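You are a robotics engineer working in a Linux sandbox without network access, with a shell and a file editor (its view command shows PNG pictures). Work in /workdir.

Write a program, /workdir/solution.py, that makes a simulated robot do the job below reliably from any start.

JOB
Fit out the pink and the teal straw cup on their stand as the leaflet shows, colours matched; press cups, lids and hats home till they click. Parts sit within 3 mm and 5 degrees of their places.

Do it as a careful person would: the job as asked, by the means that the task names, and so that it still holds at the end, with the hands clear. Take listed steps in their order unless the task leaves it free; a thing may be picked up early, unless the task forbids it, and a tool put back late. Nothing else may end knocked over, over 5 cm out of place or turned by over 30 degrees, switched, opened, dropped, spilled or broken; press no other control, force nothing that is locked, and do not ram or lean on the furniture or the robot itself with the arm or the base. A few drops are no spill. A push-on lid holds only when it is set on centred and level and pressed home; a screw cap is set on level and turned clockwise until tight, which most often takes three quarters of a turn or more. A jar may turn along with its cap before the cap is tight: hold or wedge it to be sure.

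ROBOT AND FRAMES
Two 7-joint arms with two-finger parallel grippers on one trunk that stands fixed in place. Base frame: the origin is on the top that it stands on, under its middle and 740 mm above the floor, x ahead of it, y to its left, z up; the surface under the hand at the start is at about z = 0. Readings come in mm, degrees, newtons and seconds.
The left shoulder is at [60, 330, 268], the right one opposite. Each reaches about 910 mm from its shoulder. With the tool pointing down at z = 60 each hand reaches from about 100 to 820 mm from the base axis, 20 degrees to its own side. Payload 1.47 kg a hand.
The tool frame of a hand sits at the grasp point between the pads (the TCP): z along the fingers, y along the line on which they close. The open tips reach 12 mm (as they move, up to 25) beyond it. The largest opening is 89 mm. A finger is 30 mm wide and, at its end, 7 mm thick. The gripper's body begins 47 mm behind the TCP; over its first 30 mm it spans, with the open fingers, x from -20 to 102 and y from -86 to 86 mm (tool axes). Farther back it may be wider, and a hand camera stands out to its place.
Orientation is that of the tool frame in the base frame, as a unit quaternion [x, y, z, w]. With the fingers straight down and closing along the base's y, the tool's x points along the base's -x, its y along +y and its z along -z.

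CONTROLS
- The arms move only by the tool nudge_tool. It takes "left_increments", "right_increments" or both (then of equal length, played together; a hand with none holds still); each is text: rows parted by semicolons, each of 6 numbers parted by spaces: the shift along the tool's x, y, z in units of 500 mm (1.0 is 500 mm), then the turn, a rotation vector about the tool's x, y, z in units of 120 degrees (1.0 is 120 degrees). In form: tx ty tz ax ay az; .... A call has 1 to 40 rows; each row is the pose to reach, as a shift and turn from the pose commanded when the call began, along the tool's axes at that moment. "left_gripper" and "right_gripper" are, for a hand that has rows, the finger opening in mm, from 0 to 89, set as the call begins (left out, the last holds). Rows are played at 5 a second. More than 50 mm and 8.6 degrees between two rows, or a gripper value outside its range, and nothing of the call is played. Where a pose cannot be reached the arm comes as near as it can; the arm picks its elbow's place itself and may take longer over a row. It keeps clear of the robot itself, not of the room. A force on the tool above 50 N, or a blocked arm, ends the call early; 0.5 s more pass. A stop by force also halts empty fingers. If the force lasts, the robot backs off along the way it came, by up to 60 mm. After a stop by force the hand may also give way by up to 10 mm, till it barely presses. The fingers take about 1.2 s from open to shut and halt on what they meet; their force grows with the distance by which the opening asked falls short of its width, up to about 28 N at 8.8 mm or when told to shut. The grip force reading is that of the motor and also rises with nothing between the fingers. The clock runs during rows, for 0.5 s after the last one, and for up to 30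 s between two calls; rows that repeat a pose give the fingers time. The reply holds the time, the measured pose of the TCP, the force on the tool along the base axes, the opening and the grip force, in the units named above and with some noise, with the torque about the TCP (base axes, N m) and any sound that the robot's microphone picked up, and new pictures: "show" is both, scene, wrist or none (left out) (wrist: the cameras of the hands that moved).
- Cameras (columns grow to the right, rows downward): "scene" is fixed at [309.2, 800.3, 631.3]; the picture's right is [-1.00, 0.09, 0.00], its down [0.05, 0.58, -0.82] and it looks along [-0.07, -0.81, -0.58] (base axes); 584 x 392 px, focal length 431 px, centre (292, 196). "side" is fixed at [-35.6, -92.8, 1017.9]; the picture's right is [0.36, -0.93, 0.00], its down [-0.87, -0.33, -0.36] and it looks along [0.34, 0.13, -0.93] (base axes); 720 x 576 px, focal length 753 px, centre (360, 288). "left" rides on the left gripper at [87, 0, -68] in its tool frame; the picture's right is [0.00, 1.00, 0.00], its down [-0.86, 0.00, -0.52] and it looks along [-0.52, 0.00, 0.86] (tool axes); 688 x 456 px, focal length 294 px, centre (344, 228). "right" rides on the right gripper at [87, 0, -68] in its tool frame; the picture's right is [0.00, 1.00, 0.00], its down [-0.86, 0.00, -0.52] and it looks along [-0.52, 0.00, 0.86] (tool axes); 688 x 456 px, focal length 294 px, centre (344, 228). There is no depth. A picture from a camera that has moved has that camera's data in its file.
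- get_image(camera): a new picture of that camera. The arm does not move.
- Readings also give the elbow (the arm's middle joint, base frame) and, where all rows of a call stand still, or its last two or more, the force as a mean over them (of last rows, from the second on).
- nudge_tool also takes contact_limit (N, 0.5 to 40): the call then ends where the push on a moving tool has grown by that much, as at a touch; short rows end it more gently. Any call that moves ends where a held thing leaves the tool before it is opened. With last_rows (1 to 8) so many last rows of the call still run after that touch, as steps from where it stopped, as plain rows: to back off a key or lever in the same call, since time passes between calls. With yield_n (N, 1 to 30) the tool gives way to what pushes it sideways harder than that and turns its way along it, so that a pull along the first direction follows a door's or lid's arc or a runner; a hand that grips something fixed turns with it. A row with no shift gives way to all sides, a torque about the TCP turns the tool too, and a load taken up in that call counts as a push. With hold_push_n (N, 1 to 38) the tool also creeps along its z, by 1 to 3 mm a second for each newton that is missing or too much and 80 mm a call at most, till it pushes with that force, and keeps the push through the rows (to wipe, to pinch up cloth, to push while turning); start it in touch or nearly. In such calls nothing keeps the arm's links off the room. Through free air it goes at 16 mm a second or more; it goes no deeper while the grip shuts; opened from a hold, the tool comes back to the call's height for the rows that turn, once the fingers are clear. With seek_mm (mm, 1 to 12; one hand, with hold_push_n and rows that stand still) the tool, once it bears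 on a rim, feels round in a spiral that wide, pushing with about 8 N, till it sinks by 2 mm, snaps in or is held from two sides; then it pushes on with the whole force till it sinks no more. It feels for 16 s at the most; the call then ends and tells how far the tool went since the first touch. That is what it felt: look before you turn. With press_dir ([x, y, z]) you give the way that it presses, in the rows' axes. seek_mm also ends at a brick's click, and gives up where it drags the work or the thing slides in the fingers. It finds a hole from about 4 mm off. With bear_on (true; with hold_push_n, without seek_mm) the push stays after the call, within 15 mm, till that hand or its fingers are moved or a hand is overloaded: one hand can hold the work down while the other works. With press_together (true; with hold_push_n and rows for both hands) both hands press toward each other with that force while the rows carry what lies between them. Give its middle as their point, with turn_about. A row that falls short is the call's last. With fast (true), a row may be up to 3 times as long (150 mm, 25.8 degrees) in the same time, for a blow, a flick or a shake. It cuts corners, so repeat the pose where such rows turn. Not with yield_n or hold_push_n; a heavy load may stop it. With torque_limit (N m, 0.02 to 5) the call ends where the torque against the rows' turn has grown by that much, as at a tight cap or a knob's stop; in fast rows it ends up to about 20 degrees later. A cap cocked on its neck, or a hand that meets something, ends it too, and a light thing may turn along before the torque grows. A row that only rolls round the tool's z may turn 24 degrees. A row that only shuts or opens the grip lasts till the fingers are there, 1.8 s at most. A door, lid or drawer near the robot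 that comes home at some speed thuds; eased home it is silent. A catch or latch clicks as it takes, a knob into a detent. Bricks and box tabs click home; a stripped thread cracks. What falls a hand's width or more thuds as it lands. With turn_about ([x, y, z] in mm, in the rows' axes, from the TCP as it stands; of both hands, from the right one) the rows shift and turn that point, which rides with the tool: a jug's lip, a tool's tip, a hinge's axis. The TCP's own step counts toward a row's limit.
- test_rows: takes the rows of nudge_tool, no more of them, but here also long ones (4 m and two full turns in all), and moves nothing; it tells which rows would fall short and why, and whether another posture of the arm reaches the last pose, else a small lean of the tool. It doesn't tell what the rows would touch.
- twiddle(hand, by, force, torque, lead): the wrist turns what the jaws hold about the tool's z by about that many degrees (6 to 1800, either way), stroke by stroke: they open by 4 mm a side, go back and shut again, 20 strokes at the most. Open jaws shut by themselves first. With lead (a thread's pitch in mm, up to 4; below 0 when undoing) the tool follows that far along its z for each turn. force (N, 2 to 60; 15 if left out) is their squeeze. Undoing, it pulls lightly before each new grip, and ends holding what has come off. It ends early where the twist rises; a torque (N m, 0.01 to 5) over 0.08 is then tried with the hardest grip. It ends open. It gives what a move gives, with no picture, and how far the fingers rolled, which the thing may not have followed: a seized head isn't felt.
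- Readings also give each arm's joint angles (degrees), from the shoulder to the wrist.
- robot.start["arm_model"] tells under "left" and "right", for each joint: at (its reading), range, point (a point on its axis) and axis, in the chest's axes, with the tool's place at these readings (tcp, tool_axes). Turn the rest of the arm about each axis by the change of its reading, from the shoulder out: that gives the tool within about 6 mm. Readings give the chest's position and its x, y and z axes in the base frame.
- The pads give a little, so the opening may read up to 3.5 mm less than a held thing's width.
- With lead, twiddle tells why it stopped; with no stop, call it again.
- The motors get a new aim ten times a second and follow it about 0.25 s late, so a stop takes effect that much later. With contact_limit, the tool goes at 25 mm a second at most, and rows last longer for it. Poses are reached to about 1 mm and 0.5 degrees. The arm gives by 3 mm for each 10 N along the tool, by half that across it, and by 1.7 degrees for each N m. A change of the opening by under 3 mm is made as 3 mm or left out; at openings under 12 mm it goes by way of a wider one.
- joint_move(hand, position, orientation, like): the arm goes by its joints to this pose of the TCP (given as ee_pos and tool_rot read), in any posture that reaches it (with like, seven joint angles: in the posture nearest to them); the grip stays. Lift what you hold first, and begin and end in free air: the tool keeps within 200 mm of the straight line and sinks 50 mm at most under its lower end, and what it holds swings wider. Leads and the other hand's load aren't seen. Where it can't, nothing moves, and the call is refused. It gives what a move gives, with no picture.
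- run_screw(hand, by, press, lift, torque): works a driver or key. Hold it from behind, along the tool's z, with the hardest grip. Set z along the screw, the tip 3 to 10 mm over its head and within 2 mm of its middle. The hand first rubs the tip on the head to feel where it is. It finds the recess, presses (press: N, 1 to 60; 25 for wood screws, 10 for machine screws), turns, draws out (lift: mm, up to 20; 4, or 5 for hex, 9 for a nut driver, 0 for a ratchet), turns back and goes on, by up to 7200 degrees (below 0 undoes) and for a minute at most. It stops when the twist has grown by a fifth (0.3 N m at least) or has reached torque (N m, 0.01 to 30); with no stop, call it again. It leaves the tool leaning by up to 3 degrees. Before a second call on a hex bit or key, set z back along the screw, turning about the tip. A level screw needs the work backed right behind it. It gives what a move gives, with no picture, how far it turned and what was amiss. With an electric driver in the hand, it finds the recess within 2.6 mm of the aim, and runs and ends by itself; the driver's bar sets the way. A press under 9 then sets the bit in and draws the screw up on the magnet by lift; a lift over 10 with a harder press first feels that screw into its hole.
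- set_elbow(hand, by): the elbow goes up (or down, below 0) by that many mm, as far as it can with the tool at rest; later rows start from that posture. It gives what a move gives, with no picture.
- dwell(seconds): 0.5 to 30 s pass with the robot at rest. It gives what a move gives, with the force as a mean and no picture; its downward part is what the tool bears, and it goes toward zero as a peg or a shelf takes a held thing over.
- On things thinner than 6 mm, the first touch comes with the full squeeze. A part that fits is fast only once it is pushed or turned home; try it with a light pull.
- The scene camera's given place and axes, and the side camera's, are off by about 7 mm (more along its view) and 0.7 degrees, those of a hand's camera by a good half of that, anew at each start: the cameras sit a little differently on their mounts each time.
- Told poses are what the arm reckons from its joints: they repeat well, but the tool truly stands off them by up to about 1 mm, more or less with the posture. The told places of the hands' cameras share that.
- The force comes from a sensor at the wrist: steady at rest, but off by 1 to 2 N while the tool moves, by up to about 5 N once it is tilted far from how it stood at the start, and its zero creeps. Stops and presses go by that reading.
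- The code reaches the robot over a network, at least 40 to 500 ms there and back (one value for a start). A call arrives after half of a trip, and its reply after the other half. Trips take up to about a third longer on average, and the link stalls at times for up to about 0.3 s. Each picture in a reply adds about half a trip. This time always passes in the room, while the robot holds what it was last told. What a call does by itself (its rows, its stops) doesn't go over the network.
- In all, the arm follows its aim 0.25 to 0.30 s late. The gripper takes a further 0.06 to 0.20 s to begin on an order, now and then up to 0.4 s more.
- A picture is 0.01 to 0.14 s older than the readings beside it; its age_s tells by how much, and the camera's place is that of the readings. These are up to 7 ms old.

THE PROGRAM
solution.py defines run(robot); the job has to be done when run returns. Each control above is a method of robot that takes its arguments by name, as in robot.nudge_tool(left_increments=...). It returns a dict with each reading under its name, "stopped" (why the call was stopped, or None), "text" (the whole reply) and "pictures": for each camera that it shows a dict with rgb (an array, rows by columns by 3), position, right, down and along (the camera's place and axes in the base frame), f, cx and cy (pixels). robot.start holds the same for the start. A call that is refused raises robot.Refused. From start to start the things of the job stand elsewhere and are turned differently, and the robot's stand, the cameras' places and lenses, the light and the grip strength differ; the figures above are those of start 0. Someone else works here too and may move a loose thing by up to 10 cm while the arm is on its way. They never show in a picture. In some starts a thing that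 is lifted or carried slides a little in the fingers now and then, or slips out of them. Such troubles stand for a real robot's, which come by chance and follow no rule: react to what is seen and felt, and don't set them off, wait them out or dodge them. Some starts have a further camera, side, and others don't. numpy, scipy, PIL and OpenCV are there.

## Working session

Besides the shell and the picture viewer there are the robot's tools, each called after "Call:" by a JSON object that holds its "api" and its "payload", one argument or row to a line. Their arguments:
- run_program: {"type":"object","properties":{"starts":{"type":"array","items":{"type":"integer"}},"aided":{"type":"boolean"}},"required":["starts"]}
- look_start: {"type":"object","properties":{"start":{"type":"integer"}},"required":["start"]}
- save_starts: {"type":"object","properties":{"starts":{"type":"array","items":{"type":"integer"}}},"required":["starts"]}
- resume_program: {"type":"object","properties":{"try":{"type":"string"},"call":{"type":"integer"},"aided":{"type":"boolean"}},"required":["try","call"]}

Start 0 reads:
time: 0.0
left_ee_pos: [385.3, 256.0, 337.6]
left_tool_rot: [-0.001, 1.0, 0.0, 0.001]
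left_contact_force: [0.0, 0.0, 0.0]
left_ft_torque: [0.0, 0.0, 0.0]
left_gripper_width: 88.8
left_grasp_force: 0.0
left_joint angles: [81.9, -47.9, -44.3, 123.3, -31.4, 94.2, -133.8]
left_elbow: [68.9, 524.9, 491.9]
right_ee_pos: [382.6, -83.3, 342.2]
right_tool_rot: [0.0, 1.0, 0.0, 0.0]
right_contact_force: [0.0, 0.0, 0.0]
right_ft_torque: [0.0, 0.0, 0.0]
right_gripper_width: 88.8
right_grasp_force: 0.1
right_joint angles: [46.3, -14.2, -7.7, 112.8, -1.9, 81.3, -140.8]
right_elbow: [49.9, -350.2, 564.9]
chest position: [-0.1, 0.0, 268.0]
chest axes: [[1.0, 0.0, 0.0], [0.0, 1.0, 0.0], [0.0, 0.0, 1.0]]
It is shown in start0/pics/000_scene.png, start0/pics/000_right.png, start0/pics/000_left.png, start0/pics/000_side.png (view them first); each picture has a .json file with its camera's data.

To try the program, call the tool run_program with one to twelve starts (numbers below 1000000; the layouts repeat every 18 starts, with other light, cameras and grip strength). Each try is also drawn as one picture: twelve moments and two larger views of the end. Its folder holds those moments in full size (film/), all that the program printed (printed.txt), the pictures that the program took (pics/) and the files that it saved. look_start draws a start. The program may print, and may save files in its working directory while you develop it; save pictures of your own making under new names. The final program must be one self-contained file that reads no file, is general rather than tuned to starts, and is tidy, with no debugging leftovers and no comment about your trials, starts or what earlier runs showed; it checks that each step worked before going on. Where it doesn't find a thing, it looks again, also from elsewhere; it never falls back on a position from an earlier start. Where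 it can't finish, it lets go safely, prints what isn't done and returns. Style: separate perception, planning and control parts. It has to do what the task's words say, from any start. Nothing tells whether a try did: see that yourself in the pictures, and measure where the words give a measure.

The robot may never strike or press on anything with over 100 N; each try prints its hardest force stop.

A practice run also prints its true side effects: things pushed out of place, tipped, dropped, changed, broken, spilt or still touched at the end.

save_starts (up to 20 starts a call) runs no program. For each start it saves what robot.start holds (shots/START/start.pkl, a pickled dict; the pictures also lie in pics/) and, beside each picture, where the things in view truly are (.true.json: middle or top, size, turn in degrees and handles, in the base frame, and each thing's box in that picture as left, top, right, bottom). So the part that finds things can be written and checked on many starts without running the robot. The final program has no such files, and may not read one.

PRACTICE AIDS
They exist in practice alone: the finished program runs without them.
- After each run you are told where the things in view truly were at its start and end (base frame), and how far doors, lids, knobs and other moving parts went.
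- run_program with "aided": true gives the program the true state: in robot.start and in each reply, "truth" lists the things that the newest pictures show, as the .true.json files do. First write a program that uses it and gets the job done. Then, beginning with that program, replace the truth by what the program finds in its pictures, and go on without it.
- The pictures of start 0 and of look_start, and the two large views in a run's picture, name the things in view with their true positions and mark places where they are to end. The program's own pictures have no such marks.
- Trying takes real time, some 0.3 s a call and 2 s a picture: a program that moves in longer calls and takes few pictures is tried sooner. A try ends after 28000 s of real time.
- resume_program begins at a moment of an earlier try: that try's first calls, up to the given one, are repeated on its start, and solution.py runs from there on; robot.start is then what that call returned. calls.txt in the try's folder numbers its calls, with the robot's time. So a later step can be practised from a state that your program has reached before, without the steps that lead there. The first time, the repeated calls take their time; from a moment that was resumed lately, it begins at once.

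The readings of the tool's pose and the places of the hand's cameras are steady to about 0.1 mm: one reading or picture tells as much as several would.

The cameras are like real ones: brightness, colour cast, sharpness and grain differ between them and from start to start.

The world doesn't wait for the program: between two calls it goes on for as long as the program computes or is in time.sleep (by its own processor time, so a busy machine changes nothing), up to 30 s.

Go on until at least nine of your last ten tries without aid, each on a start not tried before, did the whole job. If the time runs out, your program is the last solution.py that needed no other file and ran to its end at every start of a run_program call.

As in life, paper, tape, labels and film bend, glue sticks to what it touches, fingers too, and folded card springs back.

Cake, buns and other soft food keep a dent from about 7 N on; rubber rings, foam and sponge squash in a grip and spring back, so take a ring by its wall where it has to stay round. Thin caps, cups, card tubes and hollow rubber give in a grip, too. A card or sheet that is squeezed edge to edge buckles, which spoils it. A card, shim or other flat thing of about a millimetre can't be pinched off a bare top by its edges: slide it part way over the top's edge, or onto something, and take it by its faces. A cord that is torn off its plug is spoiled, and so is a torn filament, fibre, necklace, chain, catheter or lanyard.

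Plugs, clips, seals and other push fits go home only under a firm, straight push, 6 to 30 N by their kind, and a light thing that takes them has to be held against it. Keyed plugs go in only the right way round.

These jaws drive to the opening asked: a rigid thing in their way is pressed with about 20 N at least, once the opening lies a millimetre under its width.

```bash
cd /workdir; ls -laR . | head -50; nproc; free -g; python3 -c "import cv2, scipy, numpy; print(cv2.__version__, scipy.__version__, numpy.__version__)"; python3 --version; pip list 2>/dev/null
```

```text
.:
total 16
drwxr-xr-x  4 agent agent 4096 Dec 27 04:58 .
drwxr-xr-x 22 root  root  4096 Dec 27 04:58 ..
drwxr-xr-x  2 agent agent 4096 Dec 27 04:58 pics
drwxr-xr-x  3 agent agent 4096 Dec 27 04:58 start0

./pics:
total 8
drwxr-xr-x 2 agent agent 4096 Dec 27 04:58 .
drwxr-xr-x 4 agent agent 4096 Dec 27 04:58 ..

./start0:
total 12
drwxr-xr-x 3 agent agent 4096 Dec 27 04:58 .
drwxr-xr-x 4 agent agent 4096 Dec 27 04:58 ..
drwxr-xr-x 2 agent agent 4096 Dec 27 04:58 pics

./start0/pics:
total 1708
drwxr-xr-x 2 agent agent   4096 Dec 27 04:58 .
drwxr-xr-x 3 agent agent   4096 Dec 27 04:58 ..
-rw-r--r-- 1 agent agent    192 Jan  1  1970 000_left.json
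-rw-r--r-- 1 agent agent 398309 Jan  1  1970 000_left.png
-rw-r--r-- 1 agent agent    191 Jan  1  1970 000_right.json
-rw-r--r-- 1 agent agent 407435 Jan  1  1970 000_right.png
-rw-r--r-- 1 agent agent    194 Jan  1  1970 000_scene.json
-rw-r--r-- 1 agent agent 324812 Jan  1  1970 000_scene.png
-rw-r--r-- 1 agent agent    195 Jan  1  1970 000_side.json
-rw-r--r-- 1 agent agent 584285 Jan  1  1970 000_side.png
2
               total        used        free      shared  buff/cache   available
Mem:               3           0           3           0           0           3
Swap:              0           0           0
4.12.0 1.16.1 2.3.5
Python 3.13.15
```

View /workdir/start0/pics/000_scene.png

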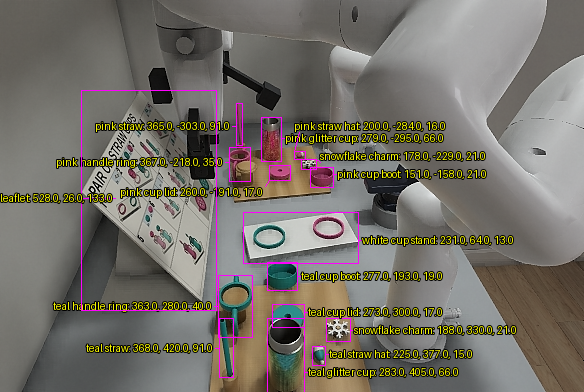

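View /workdir/start0/pics/000_right.png

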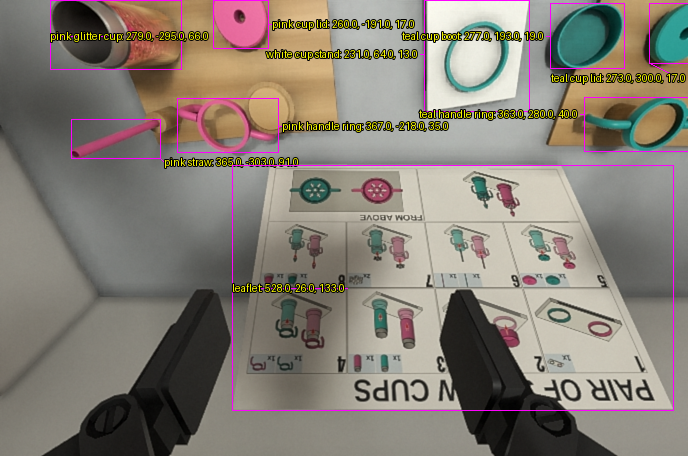

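View /workdir/start0/pics/000_left.png

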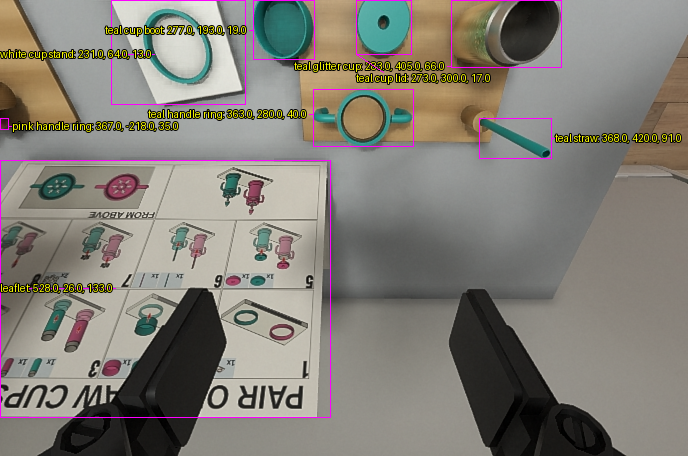

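View /workdir/start0/pics/000_side.png

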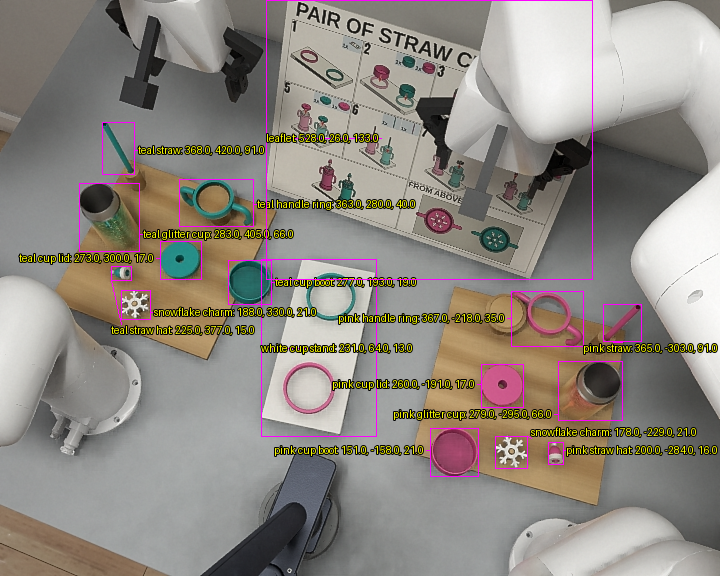

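Call:
{"api": "save_starts", "payload": {
  "starts": [0,1,2,3,4,5,6,7,8,9,10,11,12,13,14,15,16,17]
}}

```text
shots/0: start.pkl, pics/000_scene.true.json, pics/000_right.true.json, pics/000_left.true.json, pics/000_side.true.json
shots/1: start.pkl, pics/000_scene.true.json, pics/000_right.true.json, pics/000_left.true.json, pics/000_side.true.json
shots/2: start.pkl, pics/000_scene.true.json, pics/000_right.true.json, pics/000_left.true.json, pics/000_side.true.json
shots/3: start.pkl, pics/000_scene.true.json, pics/000_right.true.json, pics/000_left.true.json, pics/000_side.true.json
shots/4: start.pkl, pics/000_scene.true.json, pics/000_right.true.json, pics/000_left.true.json, pics/000_side.true.json
shots/5: start.pkl, pics/000_scene.true.json, pics/000_right.true.json, pics/000_left.true.json, pics/000_side.true.json
shots/6: start.pkl, pics/000_scene.true.json, pics/000_right.true.json, pics/000_left.true.json, pics/000_side.true.json
shots/7: start.pkl, pics/000_scene.true.json, pics/000_right.true.json, pics/000_left.true.json, pics/000_side.true.json
shots/8: start.pkl, pics/000_scene.true.json, pics/000_right.true.json, pics/000_left.true.json, pics/000_side.true.json
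shots/9: start.pkl, pics/000_scene.true.json, pics/000_right.true.json, pics/000_left.true.json, pics/000_side.true.json
shots/10: start.pkl, pics/000_scene.true.json, pics/000_right.true.json, pics/000_left.true.json, pics/000_side.true.json
shots/11: start.pkl, pics/000_scene.true.json, pics/000_right.true.json, pics/000_left.true.json, pics/000_side.true.json
shots/12: start.pkl, pics/000_scene.true.json, pics/000_right.true.json, pics/000_left.true.json, pics/000_side.true.json
shots/13: start.pkl, pics/000_scene.true.json, pics/000_right.true.json, pics/000_left.true.json, pics/000_side.true.json
shots/14: start.pkl, pics/000_scene.true.json, pics/000_right.true.json, pics/000_left.true.json, pics/000_side.true.json
shots/15: start.pkl, pics/000_scene.true.json, pics/000_right.true.json, pics/000_left.true.json, pics/000_side.true.json
shots/16: start.pkl, pics/000_scene.true.json, pics/000_right.true.json, pics/000_left.true.json, pics/000_side.true.json
shots/17: start.pkl, pics/000_scene.true.json, pics/000_right.true.json, pics/000_left.true.json, pics/000_side.true.json
```

```bash
cd /workdir; cat start0/pics/*.json; ls -R shots | head -40
```

```text
{"position": [298.8, 257.1, 404.9], "right": [-0.0018, 1.0, 0.0008], "down": [0.8546, 0.0012, 0.5193], "along": [0.5193, 0.0016, -0.8546], "f": 294.1, "cx": 344.0, "cy": 228.0, "age_s": 0.079}{"position": [296.7, -83.4, 410.8], "right": [-0.0001, 1.0, 0.0003], "down": [0.856, -0.0002, 0.5169], "along": [0.5169, 0.0002, -0.856], "f": 294.1, "cx": 344.0, "cy": 228.0, "age_s": 0.088}{"position": [309.2, 800.3, 631.3], "right": [-0.9962, 0.087, 0.0], "down": [0.0503, 0.5753, -0.8164], "along": [-0.0711, -0.8133, -0.5775], "f": 431.3, "cx": 292.0, "cy": 196.0, "age_s": 0.102}{"position": [-35.6, -92.8, 1017.9], "right":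 [0.3573, -0.934, 0.0], "down": [-0.8701, -0.3328, -0.3636], "along": [0.3396, 0.1299, -0.9316], "f": 753.0, "cx": 360.0, "cy": 288.0, "age_s": 0.102}shots:
0
1
10
11
12
13
14
15
16
17
2
3
4
5
6
7
8
9

shots/0:
pics
start.pkl

shots/0/pics:
000_left.json
000_left.png
000_left.true.json
000_right.json
000_right.png
000_right.true.json
000_scene.json
000_scene.png
000_scene.true.json
000_side.json
000_side.png
000_side.true.json

shots/1:
pics
```

```bash
cd /workdir; cat shots/0/pics/000_side.true.json; echo; python3 -c "
import pickle
d=pickle.load(open('shots/0/start.pkl','rb'))
for k,v in d.items():
    if k=='pictures':
        for c,p in v.items(): print(c,{a:(b if a!='rgb' else b.shape) for a,b in p.items()})
    else: print(k,repr(v))
"
```

```text
{"time_s": 0.0, "things": [{"name": "white cup stand", "centre": [231.0, 64.0, 13.0], "size": [240.0, 110.0, 25.0], "yaw": 9.0, "tilt": 0, "foot_top_z": [0.0, 25.0], "box": [261, 259, 376, 436]}, {"name": "pink cup boot", "centre": [151.0, -158.0, 21.0], "size": [60.0, 60.0, 26.0], "yaw": -108.0, "tilt": 0, "foot_top_z": [8.0, 34.0], "box": [430, 428, 478, 476]}, {"name": "pink handle ring", "centre": [367.0, -218.0, 35.0], "size": [116.0, 58.0, 57.0], "yaw": 74.0, "tilt": 0, "foot_top_z": [6.0, 64.0], "box": [511, 291, 583, 346]}, {"name": "pink straw", "centre": [365.0, -303.0, 91.0], "size": [8.0, 8.0, 165.0], "yaw": -85.0, "tilt": 0, "foot_top_z": [8.0, 173.0], "box": [603, 304, 641, 341]}, {"name": "snowflake charm", "centre": [178.0, -229.0, 21.0], "size": [42.0, 38.0, 8.0], "yaw": -85.0, "tilt": 0, "foot_top_z": [17.0, 25.0], "box": [495, 436, 527, 468]}, {"name": "teal cup boot", "centre": [277.0, 193.0, 19.0], "size": [60.0, 60.0, 26.0], "yaw": -17.0, "tilt": 12, "foot_top_z": [-2.0, 40.0], "box": [228, 260, 271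, 304]}, {"name": "teal handle ring", "centre": [363.0, 280.0, 40.0], "size": [116.0, 58.0, 57.0], "yaw": -90.0, "tilt": 0, "foot_top_z": [12.0, 69.0], "box": [179, 179, 253, 226]}, {"name": "teal straw", "centre": [368.0, 420.0, 91.0], "size": [8.0, 8.0, 165.0], "yaw": -90.0, "tilt": 0, "foot_top_z": [8.0, 173.0], "box": [102, 122, 134, 174]}, {"name": "snowflake charm", "centre": [188.0, 330.0, 21.0], "size": [42.0, 38.0, 8.0], "yaw": -90.0, "tilt": 0, "foot_top_z": [17.0, 25.0], "box": [121, 290, 150, 319]}, {"name": "pink glitter cup", "centre": [279.0, -295.0, 66.0], "size": [54.0, 54.0, 115.0], "yaw": -85.0, "tilt": 0, "foot_top_z": [8.0, 123.0], "box": [558, 361, 622, 420]}, {"name": "pink cup lid", "centre": [260.0, -191.0, 17.0], "size": [57.0, 57.0, 18.0], "yaw": -85.0, "tilt": 0, "foot_top_z": [8.0, 26.0], "box": [481, 364, 523, 407]}, {"name": "pink straw hat", "centre": [200.0, -284.0, 16.0], "size": [18.0, 18.0, 27.0], "yaw": 16.0, "tilt": 107, "foot_top_z": [3.0, 29.0], "box": [548, 442, 563, 464]}, {"name": "teal glitter cup", "centre": [283.0, 405.0, 66.0], "size": [54.0, 54.0, 115.0], "yaw": -90.0, "tilt": 0, "foot_top_z": [8.0, 123.0], "box": [79, 183, 139, 251]}, {"name": "teal cup lid", "centre": [273.0, 300.0, 17.0], "size": [57.0, 57.0, 18.0], "yaw": -90.0, "tilt": 0, "foot_top_z": [8.0, 26.0], "box": [160, 241, 201, 279]}, {"name": "teal straw hat", "centre": [225.0, 377.0, 15.0], "size": [18.0, 18.0, 27.0], "yaw": 155.0, "tilt": 106, "foot_top_z": [0.0, 30.0], "box": [111, 266, 131, 280]}, {"name": "leaflet", "centre": [528.0, 26.0, 133.0], "size": [420.0, 193.0, 265.0], "yaw": -90.0, "tilt": 0, "foot_top_z": [0.0, 265.0], "box": [266, 0, 592, 279]}]}
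stopped None
text 'time: 0.0\nleft_ee_pos: [385.3, 256.0, 337.6]\nleft_tool_rot: [-0.001, 1.0, 0.0, 0.001]\nleft_contact_force: [0.0, 0.0, 0.0]\nleft_ft_torque: [0.0, 0.0, 0.0]\nleft_gripper_width: 88.8\nleft_grasp_force: 0.0\nleft_joint angles: [81.9, -47.9, -44.3, 123.3, -31.4, 94.2, -133.8]\nleft_elbow: [68.9, 524.9, 491.9]\nright_ee_pos: [382.6, -83.3, 342.2]\nright_tool_rot: [0.0, 1.0, 0.0, 0.0]\nright_contact_force: [0.0, 0.0, 0.0]\nright_ft_torque: [0.0, 0.0, 0.0]\nright_gripper_width: 88.8\nright_grasp_force: 0.1\nright_joint angles: [46.3, -14.2, -7.7, 112.8, -1.9, 81.3, -140.8]\nright_elbow: [49.9, -350.2, 564.9]\nchest position: [-0.1, 0.0, 268.0]\nchest axes: [[1.0, 0.0, 0.0], [0.0, 1.0, 0.0], [0.0, 0.0, 1.0]]'
time 0.0
left_ee_pos [385.3, 256.0, 337.6]
left_tool_rot [-0.001, 1.0, 0.0, 0.001]
left_contact_force [0.0, 0.0, 0.0]
left_ft_torque [0.0, 0.0, 0.0]
left_gripper_width 88.8
left_grasp_force 0.0
left_joint angles [81.9, -47.9, -44.3, 123.3, -31.4, 94.2, -133.8]
left_elbow [68.9, 524.9, 491.9]
right_ee_pos [382.6, -83.3, 342.2]
right_tool_rot [0.0, 1.0, 0.0, 0.0]
right_contact_force [0.0, 0.0, 0.0]
right_ft_torque [0.0, 0.0, 0.0]
right_gripper_width 88.8
right_grasp_force 0.1
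right_joint angles [46.3, -14.2, -7.7, 112.8, -1.9, 81.3, -140.8]
right_elbow [49.9, -350.2, 564.9]
chest position [-0.1, 0.0, 268.0]
chest axes [[1.0, 0.0, 0.0], [0.0, 1.0, 0.0], [0.0, 0.0, 1.0]]
scene {'position': array([309.2, 800.3, 631.3]), 'right': array([-0.9962,  0.087 ,  0.    ]), 'down': array([ 0.0503,  0.5753, -0.8164]), 'along': array([-0.0711, -0.8133, -0.5775]), 'f': 431.3, 'cx': 292.0, 'cy': 196.0, 'age_s': 0.102, 'rgb': (392, 584, 3)}
right {'position': array([296.7, -83.4, 410.8]), 'right': array([-1.e-04,  1.e+00,  3.e-04]), 'down': array([ 8.560e-01, -2.000e-04,  5.169e-01]), 'along': array([ 5.169e-01,  2.000e-04, -8.560e-01]), 'f': 294.1, 'cx': 344.0, 'cy': 228.0, 'age_s': 0.088, 'rgb': (456, 688, 3)}
left {'position': array([298.8, 257.1, 404.9]), 'right': array([-1.8e-03,  1.0e+00,  8.0e-04]), 'down': array([0.8546, 0.0012, 0.5193]), 'along': array([ 0.5193,  0.0016, -0.8546]), 'f': 294.1, 'cx': 344.0, 'cy': 228.0, 'age_s': 0.079, 'rgb': (456, 688, 3)}
side {'position': array([ -35.6,  -92.8, 1017.9]), 'right': array([ 0.3573, -0.934 ,  0.    ]), 'down': array([-0.8701, -0.3328, -0.3636]), 'along': array([ 0.3396,  0.1299, -0.9316]), 'f': 753.0, 'cx': 360.0, 'cy': 288.0, 'age_s': 0.102, 'rgb': (576, 720, 3)}
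arm_model {'left': {'at': [81.94, -47.87, -44.33, 123.28, -31.42, 94.23, -133.83], 'range': [[-175.0, 175.0], [-116.0, 118.0], [-175.0, 175.0], [-3.0, 181.0], [-175.0, 175.0], [-95.0, 178.0], [-175.0, 175.0]], 'point': [[60.0, 330.0, 0.0], [60.0, 330.0, 0.0], [29.5, 545.1, 196.6], [69.4, 525.3, 224.5], [331.8, 310.8, 316.3], [331.8, 310.8, 316.3], [384.8, 256.1, 219.4]], 'axis': [[0.0, 0.0, -1.0], [0.9901, 0.1402, 0.0], [0.104, -0.7343, -0.6709], [0.6426, 0.5644, -0.5182], [-0.6917, 0.7183, -0.0754], [0.7202, 0.6937, 0.0019], [-0.0025, -0.0001, 1.0]], 'slides': [False, False, False, False, False, False, False], 'tcp': [385.2, 256.1, 69.6], 'tool_axes': [[-1.0, -0.0016, -0.0025], [-0.0016, 1.0, 0.0001], [0.0025, 0.0001, -1.0]]}, 'right': {'at': [46.32, -14.16, -7.69, 112.81, -1.9, 81.26, -140.83], 'range': [[-175.0, 175.0], [-116.0, 118.0], [-175.0, 175.0], [-3.0, 181.0], [-175.0, 175.0], [-95.0, 178.0], [-175.0, 175.0]], 'point': [[60.0, -330.0, 0.0], [60.0, -330.0, 0.0], [10.5, -381.8, 284.1], [50.4, -350.2, 296.9], [323.7, -131.0, 321.2], [323.7, -131.0, 321.2], [382.6, -83.1, 224.1]], 'axis': [[0.0, 0.0, 1.0], [-0.7232, 0.6906, 0.0], [-0.1689, -0.1769, 0.9696], [-0.627, 0.7783, 0.0327], [0.7665, 0.6239, -0.1525], [-0.6313, 0.7755, 0.0], [-0.0004, -0.0004, -1.0]], 'slides': [False, False, False, False, False, False, False], 'tcp': [382.6, -83.2, 74.3], 'tool_axes': [[-1.0, 0.0004, 0.0004], [0.0004, 1.0, -0.0004], [-0.0004, -0.0004, -1.0]]}}
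```

```bash
cd /workdir; mkdir -p v; python3 -c "
import cv2, numpy as np
for g in range(2):
    ims=[cv2.resize(cv2.imread(f'shots/{i}/pics/000_side.png'),(600,480)) for i in range(g*9,g*9+9)]
    m=np.vstack([np.hstack(ims[r*3:r*3+3]) for r in range(3)])
    cv2.imwrite(f'v/side{g}.png',m)
"
```

```text
(no output)
```

View /workdir/v/side0.png

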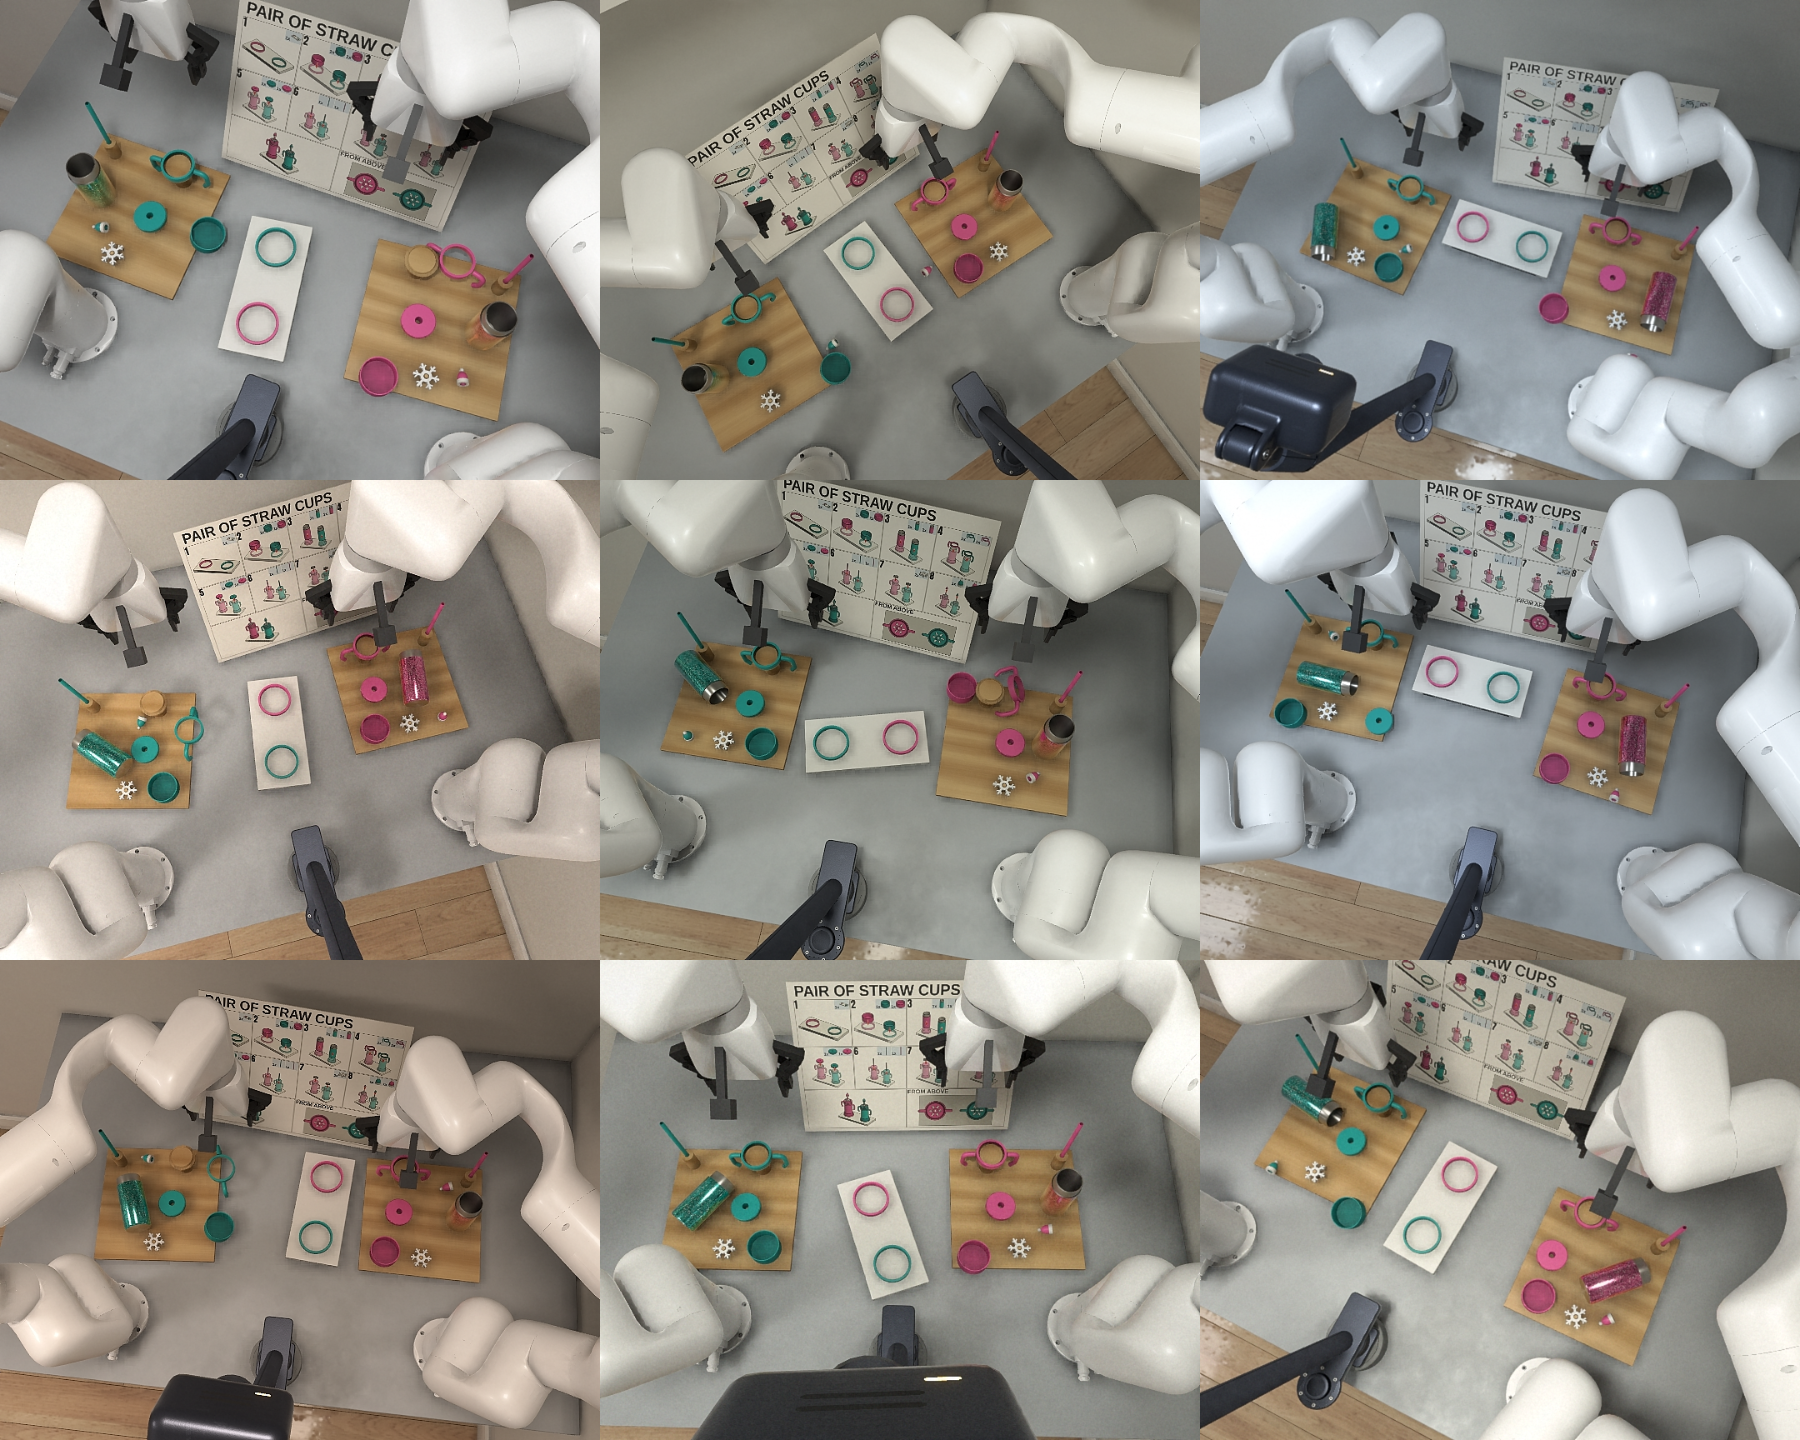

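View /workdir/v/side1.png

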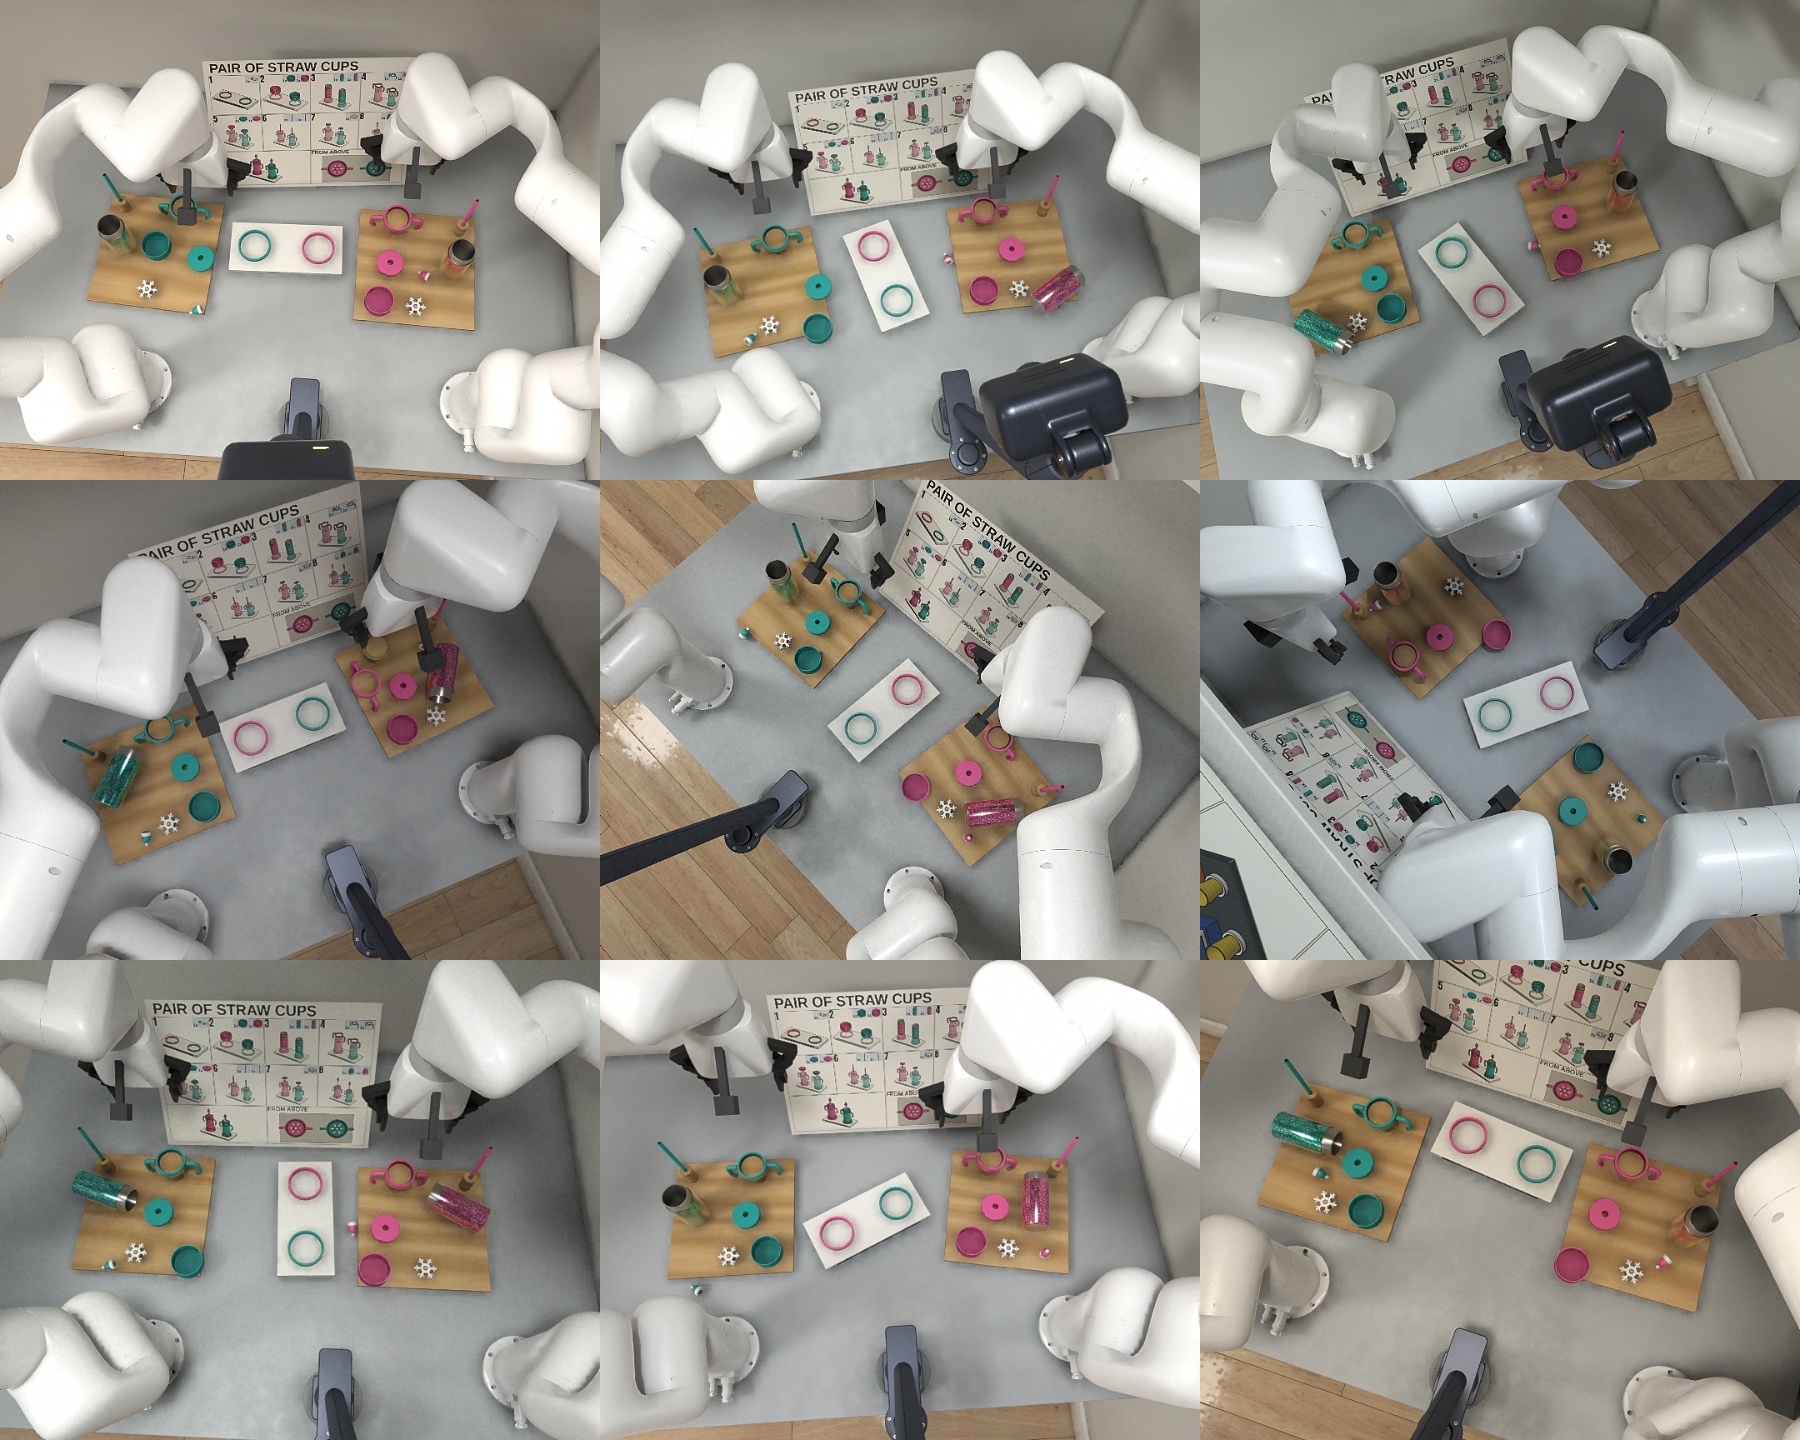

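```bash
cd /workdir; cat > tr.py <<'E'
import json,glob,sys
def truth(i):
    out=[]
    for f in sorted(glob.glob(f'shots/{i}/pics/*.true.json')):
        for t in json.load(open(f))['things']:
            if not any(o['name']==t['name'] and o['centre']==t['centre'] for o in out): out.append(t)
    return sorted(out,key=lambda t:(t['name'].split()[-1],t['name']))
if __name__=='__main__':
    T={i:truth(i) for i in range(18)}
    for key in ['stand','leaflet','boot','cup','ring','lid','straw','charm','hat']:
        print('==',key)
        for i in range(18):
            print(i,' | '.join(f"{t['name'][:4]} {[int(x) for x in t['centre']]} y{int(t['yaw'])} t{t['tilt']}" for t in T[i] if t['name'].split()[-1]==key), set(tuple(t['size']) for t in T[i] if t['name'].split()[-1]==key) if i in(0,1,2) else '')
E
python3 tr.py
```

```text
== stand
0 whit [231, 64, 13] y9 t0 {(240.0, 110.0, 25.0)}
1 whit [328, 26, 13] y5 t0 {(240.0, 110.0, 25.0)}
2 whit [345, -40, 13] y-93 t0 {(240.0, 110.0, 25.0)}
3 whit [289, 3, 13] y173 t0 
4 whit [286, 5, 13] y104 t0 
5 whit [378, 102, 13] y-92 t0 
6 whit [327, -56, 13] y176 t0 
7 whit [231, 37, 13] y-161 t0 
8 whit [286, -16, 13] y176 t0 
9 whit [361, 59, 13] y91 t0 
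10 whit [323, 103, 13] y-166 t0 
11 whit [274, 20, 13] y18 t0 
12 whit [338, 5, 13] y-90 t0 
13 whit [300, -4, 13] y176 t0 
14 whit [227, -34, 13] y-21 t0 
15 whit [336, 60, 13] y-177 t0 
16 whit [302, 54, 13] y-65 t0 
17 whit [399, 58, 13] y-96 t0 
== leaflet
0 leaf [528, 26, 133] y-90 t0 {(420.0, 193.0, 265.0)}
1 leaf [600, 9, 133] y-85 t0 {(420.0, 193.0, 265.0)}
2 leaf [590, -176, 133] y-83 t0 {(420.0, 193.0, 265.0)}
3  
4  
5  
6  
7 leaf [553, -3, 133] y-88 t0 
8  
9  
10  
11 leaf [597, 17, 133] y-89 t0 
12  
13  
14  
15  
16  
17 leaf [609, 39, 133] y-91 t0 
== boot
0 pink [151, -158, 21] y-108 t0 | teal [277, 193, 19] y-17 t12 {(60.0, 60.0, 26.0)}
1 pink [243, -145, 21] y-90 t0 | teal [219, 193, 19] y80 t12 {(60.0, 60.0, 26.0)}
2 pink [224, -189, 20] y157 t15 | teal [207, 170, 21] y-96 t0 {(60.0, 60.0, 26.0)}
3 pink [243, -195, 21] y-90 t0 | teal [225, 256, 21] y-103 t0 
4 pink [428, -166, 21] y-73 t0 | teal [244, 204, 21] y-90 t0 
5 pink [228, -106, 21] y24 t0 | teal [217, 453, 21] y32 t0 
6 pink [243, -195, 21] y-90 t0 | teal [258, 152, 20] y-54 t15 
7 pink [183, -136, 21] y11 t0 | teal [193, 255, 21] y-90 t0 
8 pink [209, -252, 21] y-89 t0 | teal [196, 132, 20] y29 t15 
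9 pink [254, -141, 21] y-92 t0 | teal [346, 335, 21] y179 t0 
10 pink [253, -101, 21] y-91 t0 | teal [217, 258, 21] y177 t0 
11 pink [233, -188, 21] y145 t0 | teal [259, 198, 21] y-90 t0 
12 pink [239, -218, 21] y-86 t0 | teal [243, 205, 21] y-90 t0 
13 pink [224, -174, 21] y-122 t0 | teal [259, 198, 21] y-86 t0 
14 pink [179, -184, 19] y-147 t14 | teal [201, 130, 21] y43 t0 
15 pink [231, -74, 21] y-12 t0 | teal [231, 279, 21] y-53 t0 
16 pink [238, -153, 21] y-100 t0 | teal [243, 255, 21] y-90 t0 
17 pink [235, -122, 21] y66 t0 | teal [214, 251, 21] y-89 t0 
== cup
0 pink [279, -295, 66] y-85 t0 | teal [283, 405, 66] y-90 t0 {(54.0, 54.0, 115.0)}
1 pink [333, -295, 66] y-90 t0 | teal [331, 403, 66] y-91 t0 {(54.0, 54.0, 115.0)}
2 pink [297, -391, 35] y136 t90 | teal [239, 326, 35] y108 t90 {(54.0, 54.0, 115.0)}
3 pink [329, -304, 35] y-8 t90 | teal [322, 364, 35] y-47 t90 
4 pink [333, -345, 66] y-90 t0 | teal [358, 356, 35] y-108 t90 
5 pink [308, -251, 35] y-179 t90 | teal [305, 397, 35] y179 t90 
6 pink [333, -345, 66] y-90 t0 | teal [287, 335, 35] y-69 t90 
7 pink [297, -296, 66] y-89 t0 | teal [279, 378, 35] y-54 t90 
8 pink [293, -363, 35] y-42 t90 | teal [360, 305, 35] y168 t90 
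9 pink [340, -294, 66] y-92 t0 | teal [348, 410, 66] y-94 t0 
10 pink [230, -253, 35] y15 t90 | teal [323, 442, 66] y-83 t0 
11 pink [333, -347, 66] y-92 t0 | teal [253, 339, 35] y-47 t90 
12 pink [314, -341, 35] y142 t90 | teal [360, 339, 35] y-115 t90 
13 pink [301, -327, 35] y-36 t90 | teal [340, 353, 66] y-86 t0 
14 pink [277, -390, 66] y-88 t0 | teal [296, 298, 66] y-89 t0 
15 pink [360, -234, 35] y68 t90 | teal [364, 457, 35] y160 t90 
16 pink [313, -292, 35] y-7 t90 | teal [333, 405, 66] y-90 t0 
17 pink [353, -295, 66] y-88 t0 | teal [313, 400, 35] y179 t90 
== ring
0 pink [367, -218, 35] y74 t0 | teal [363, 280, 40] y-90 t0 {(116.0, 58.0, 57.0)}
1 pink [413, -170, 40] y-90 t0 | teal [409, 276, 40] y-91 t0 {(116.0, 58.0, 57.0)}
2 pink [413, -270, 40] y-90 t0 | teal [379, 177, 40] y-96 t0 {(116.0, 58.0, 57.0)}
3 pink [413, -220, 40] y-90 t0 | teal [320, 180, 31] y-17 t5 
4 pink [435, -255, 21] y-174 t55 | teal [414, 229, 40] y-90 t0 
5 pink [410, -162, 40] y-96 t0 | teal [415, 332, 40] y-89 t0 
6 pink [413, -220, 40] y-90 t0 | teal [378, 161, 31] y17 t5 
7 pink [376, -170, 40] y-89 t0 | teal [363, 280, 40] y-90 t0 
8 pink [380, -274, 40] y-89 t0 | teal [413, 180, 40] y-90 t0 
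9 pink [423, -171, 40] y-92 t0 | teal [420, 280, 40] y-94 t0 
10 pink [423, -129, 40] y-91 t0 | teal [417, 328, 40] y-83 t0 
11 pink [419, -225, 40] y-92 t0 | teal [429, 223, 40] y-90 t0 
12 pink [347, -180, 35] y-176 t0 | teal [413, 230, 40] y-90 t0 
13 pink [418, -227, 40] y-98 t0 | teal [427, 234, 40] y-86 t0 
14 pink [352, -262, 40] y-88 t0 | teal [378, 174, 40] y-89 t0 
15 pink [413, -120, 40] y-90 t0 | teal [419, 328, 40] y-91 t0 
16 pink [402, -206, 40] y-100 t0 | teal [413, 280, 40] y-90 t0 
17 pink [429, -167, 40] y-88 t0 | teal [383, 280, 40] y-89 t0 
== lid
0 pink [260, -191, 17] y-85 t0 | teal [273, 300, 17] y-90 t0 {(57.0, 57.0, 18.0)}
1 pink [323, -190, 17] y-90 t0 | teal [320, 325, 17] y113 t0 {(57.0, 57.0, 18.0)}
2 pink [323, -290, 17] y-90 t0 | teal [291, 206, 17] y-96 t0 {(57.0, 57.0, 18.0)}
3 pink [329, -218, 17] y11 t0 | teal [314, 281, 17] y-103 t0 
4 pink [326, -274, 17] y-90 t0 | teal [324, 249, 17] y-90 t0 
5 pink [336, -162, 17] y176 t0 | teal [244, 269, 17] y-83 t0 
6 pink [332, -219, 17] y119 t0 | teal [299, 257, 17] y-85 t0 
7 pink [286, -191, 17] y-89 t0 | teal [273, 300, 17] y-90 t0 
8 pink [288, -244, 17] y-14 t0 | teal [323, 200, 17] y-90 t0 
9 pink [339, -163, 17] y75 t0 | teal [323, 237, 17] y166 t0 
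10 pink [339, -179, 17] y-55 t0 | teal [309, 249, 17] y-28 t0 
11 pink [336, -219, 17] y10 t0 | teal [335, 214, 17] y-94 t0 
12 pink [322, -257, 17] y-86 t0 | teal [331, 215, 17] y12 t0 
13 pink [327, -235, 17] y-98 t0 | teal [336, 248, 17] y-86 t0 
14 pink [271, -256, 17] y7 t0 | teal [297, 192, 17] y1 t0 
15 pink [315, -96, 17] y82 t0 | teal [329, 349, 17] y-91 t0 
16 pink [309, -211, 17] y-100 t0 | teal [323, 300, 17] y-90 t0 
17 pink [340, -152, 17] y2 t0 | teal [293, 298, 17] y-89 t0 
== straw
0 pink [365, -303, 91] y-85 t0 | teal [368, 420, 91] y-90 t0 {(8.0, 8.0, 165.0)}
1 pink [418, -310, 91] y-90 t0 | teal [416, 416, 91] y-91 t0 {(8.0, 8.0, 165.0)}
2 pink [418, -410, 91] y-90 t0 | teal [398, 316, 91] y-96 t0 {(8.0, 8.0, 165.0)}
3 pink [418, -360, 91] y-90 t0 | teal [434, 376, 91] y-103 t0 
4 pink [418, -360, 91] y-90 t0 | teal [419, 369, 91] y-90 t0 
5 pink [401, -302, 91] y-96 t0 | teal [418, 472, 91] y-89 t0 
6 pink [418, -360, 91] y-90 t0 | teal [383, 385, 91] y-85 t0 
7 pink [383, -310, 91] y-89 t0 | teal [368, 420, 91] y-90 t0 
8 pink [387, -414, 91] y-89 t0 | teal [418, 320, 91] y-90 t0 
9 pink [424, -311, 91] y-92 t0 | teal [434, 419, 91] y-94 t0 
10 pink [425, -269, 91] y-91 t0 | teal [405, 467, 91] y-83 t0 
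11 pink [418, -365, 91] y-92 t0 | teal [435, 363, 91] y-90 t0 
12 pink [426, -370, 91] y-86 t0 | teal [418, 370, 91] y-90 t0 
13 pink [404, -367, 91] y-98 t0 | teal [423, 374, 91] y-86 t0 
14 pink [362, -402, 91] y-88 t0 | teal [381, 314, 91] y-89 t0 
15 pink [418, -260, 91] y-90 t0 | teal [426, 467, 91] y-91 t0 
16 pink [383, -345, 91] y-100 t0 | teal [418, 420, 91] y-90 t0 
17 pink [439, -307, 91] y-88 t0 | teal [385, 420, 91] y-89 t0 
== charm
0 snow [178, -229, 21] y-85 t0 | snow [188, 330, 21] y-90 t0 {(42.0, 38.0, 8.0)}
1 snow [238, -220, 21] y-90 t0 | snow [235, 330, 21] y-91 t0 {(42.0, 38.0, 8.0)}
2 snow [238, -320, 21] y-90 t0 | snow [210, 245, 21] y-96 t0 {(42.0, 38.0, 8.0)}
3 snow [238, -270, 21] y-90 t0 | snow [238, 330, 21] y-103 t0 
4 snow [238, -270, 21] y-90 t0 | snow [239, 279, 21] y-90 t0 
5 snow [231, -195, 21] y-96 t0 | snow [239, 380, 21] y-89 t0 
6 snow [238, -270, 21] y-90 t0 | snow [211, 280, 21] y-85 t0 
7 snow [202, -222, 21] y-89 t0 | snow [188, 330, 21] y-90 t0 
8 snow [205, -327, 21] y-89 t0 | snow [238, 230, 21] y-90 t0 
9 snow [247, -216, 21] y-92 t0 | snow [249, 341, 21] y-94 t0 
10 snow [247, -176, 21] y-91 t0 | snow [237, 357, 21] y-83 t0 
11 snow [242, -268, 21] y-92 t0 | snow [254, 273, 21] y-90 t0 
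12 snow [240, -293, 21] y-86 t0 | snow [238, 280, 21] y-90 t0 
13 snow [238, -253, 21] y-98 t0 | snow [250, 273, 21] y-86 t0 
14 snow [179, -319, 21] y-88 t0 | snow [202, 222, 21] y-89 t0 
15 snow [238, -170, 21] y-90 t0 | snow [245, 380, 21] y-91 t0 
16 snow [221, -226, 21] y-100 t0 | snow [238, 330, 21] y-90 t0 
17 snow [256, -223, 21] y-88 t0 | snow [207, 326, 21] y-89 t0 
== hat
0 pink [200, -284, 16] y16 t107 | teal [225, 377, 15] y155 t106 {(18.0, 18.0, 27.0)}
1 pink [288, -75, 7] y-135 t106 | teal [263, 177, 7] y40 t106 {(18.0, 18.0, 27.0)}
2 pink [175, -371, 7] y-65 t106 | teal [257, 152, 15] y174 t106 {(18.0, 18.0, 27.0)}
3 pink [238, -345, 22] y-90 t0 | teal [374, 283, 15] y-162 t106 
4 pink [269, -327, 15] y-103 t106 | teal [239, 354, 22] y-90 t0 
5 pink [207, -237, 16] y-11 t107 | teal [412, 430, 15] y4 t106 
6 pink [400, -316, 16] y106 t107 | teal [397, 332, 15] y23 t106 
7 pink [242, -274, 16] y91 t107 | teal [144, 406, 7] y138 t106 
8 pink [223, -379, 16] y141 t107 | teal [215, 312, 15] y60 t106 
9 pink [319, -234, 16] y59 t107 | teal [211, 236, 15] y164 t106 
10 pink [344, -37, 7] y95 t106 | teal [218, 397, 15] y-100 t106 
11 pink [298, -136, 11] y128 t78 | teal [439, 333, 15] y-14 t106 
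12 pink [395, -343, 16] y-43 t107 | teal [228, 331, 16] y161 t107 
13 pink [228, -327, 22] y-98 t0 | teal [205, 353, 14] y79 t63 
14 pink [333, -395, 15] y-67 t106 | teal [201, 297, 22] y-89 t0 
15 pink [315, -34, 7] y134 t106 | teal [219, 431, 15] y160 t106 
16 pink [208, -300, 22] y-100 t0 | teal [180, 396, 7] y153 t106 
17 pink [289, -272, 16] y146 t107 | teal [255, 355, 15] y-152 t106 
```

Call:
{"api": "look_start", "payload": {
  "start": 4
}}

```text
time: 0.0
left_ee_pos: [368.4, 129.8, 310.8]
left_tool_rot: [0.0, 1.0, 0.0, 0.001]
left_contact_force: [0.0, 0.0, 0.0]
left_ft_torque: [0.0, 0.0, 0.0]
left_gripper_width: 88.7
left_grasp_force: 0.1
left_joint angles: [45.5, -22.1, -10.4, 124.8, -4.0, 77.0, -143.2]
left_elbow: [23.0, 380.9, 559.0]
right_ee_pos: [406.2, -221.5, 305.2]
right_tool_rot: [-0.001, 1.0, 0.0, 0.0]
right_contact_force: [0.0, 0.0, 0.0]
right_ft_torque: [0.0, 0.0, 0.0]
right_gripper_width: 88.7
right_grasp_force: 0.0
right_joint angles: [75.7, -35.0, -44.6, 125.2, -24.0, 82.0, -139.7]
right_elbow: [62.0, -472.0, 529.1]
chest position: [-0.0, -0.1, 268.2]
chest axes: [[1.0, 0.0004, 0.0], [-0.0004, 1.0, 0.0], [0.0, 0.0, 1.0]]
pictures: runs/002_start4/pics/000_scene.png, runs/002_start4/pics/000_right.png, runs/002_start4/pics/000_left.png, runs/002_start4/pics/000_side.png
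```

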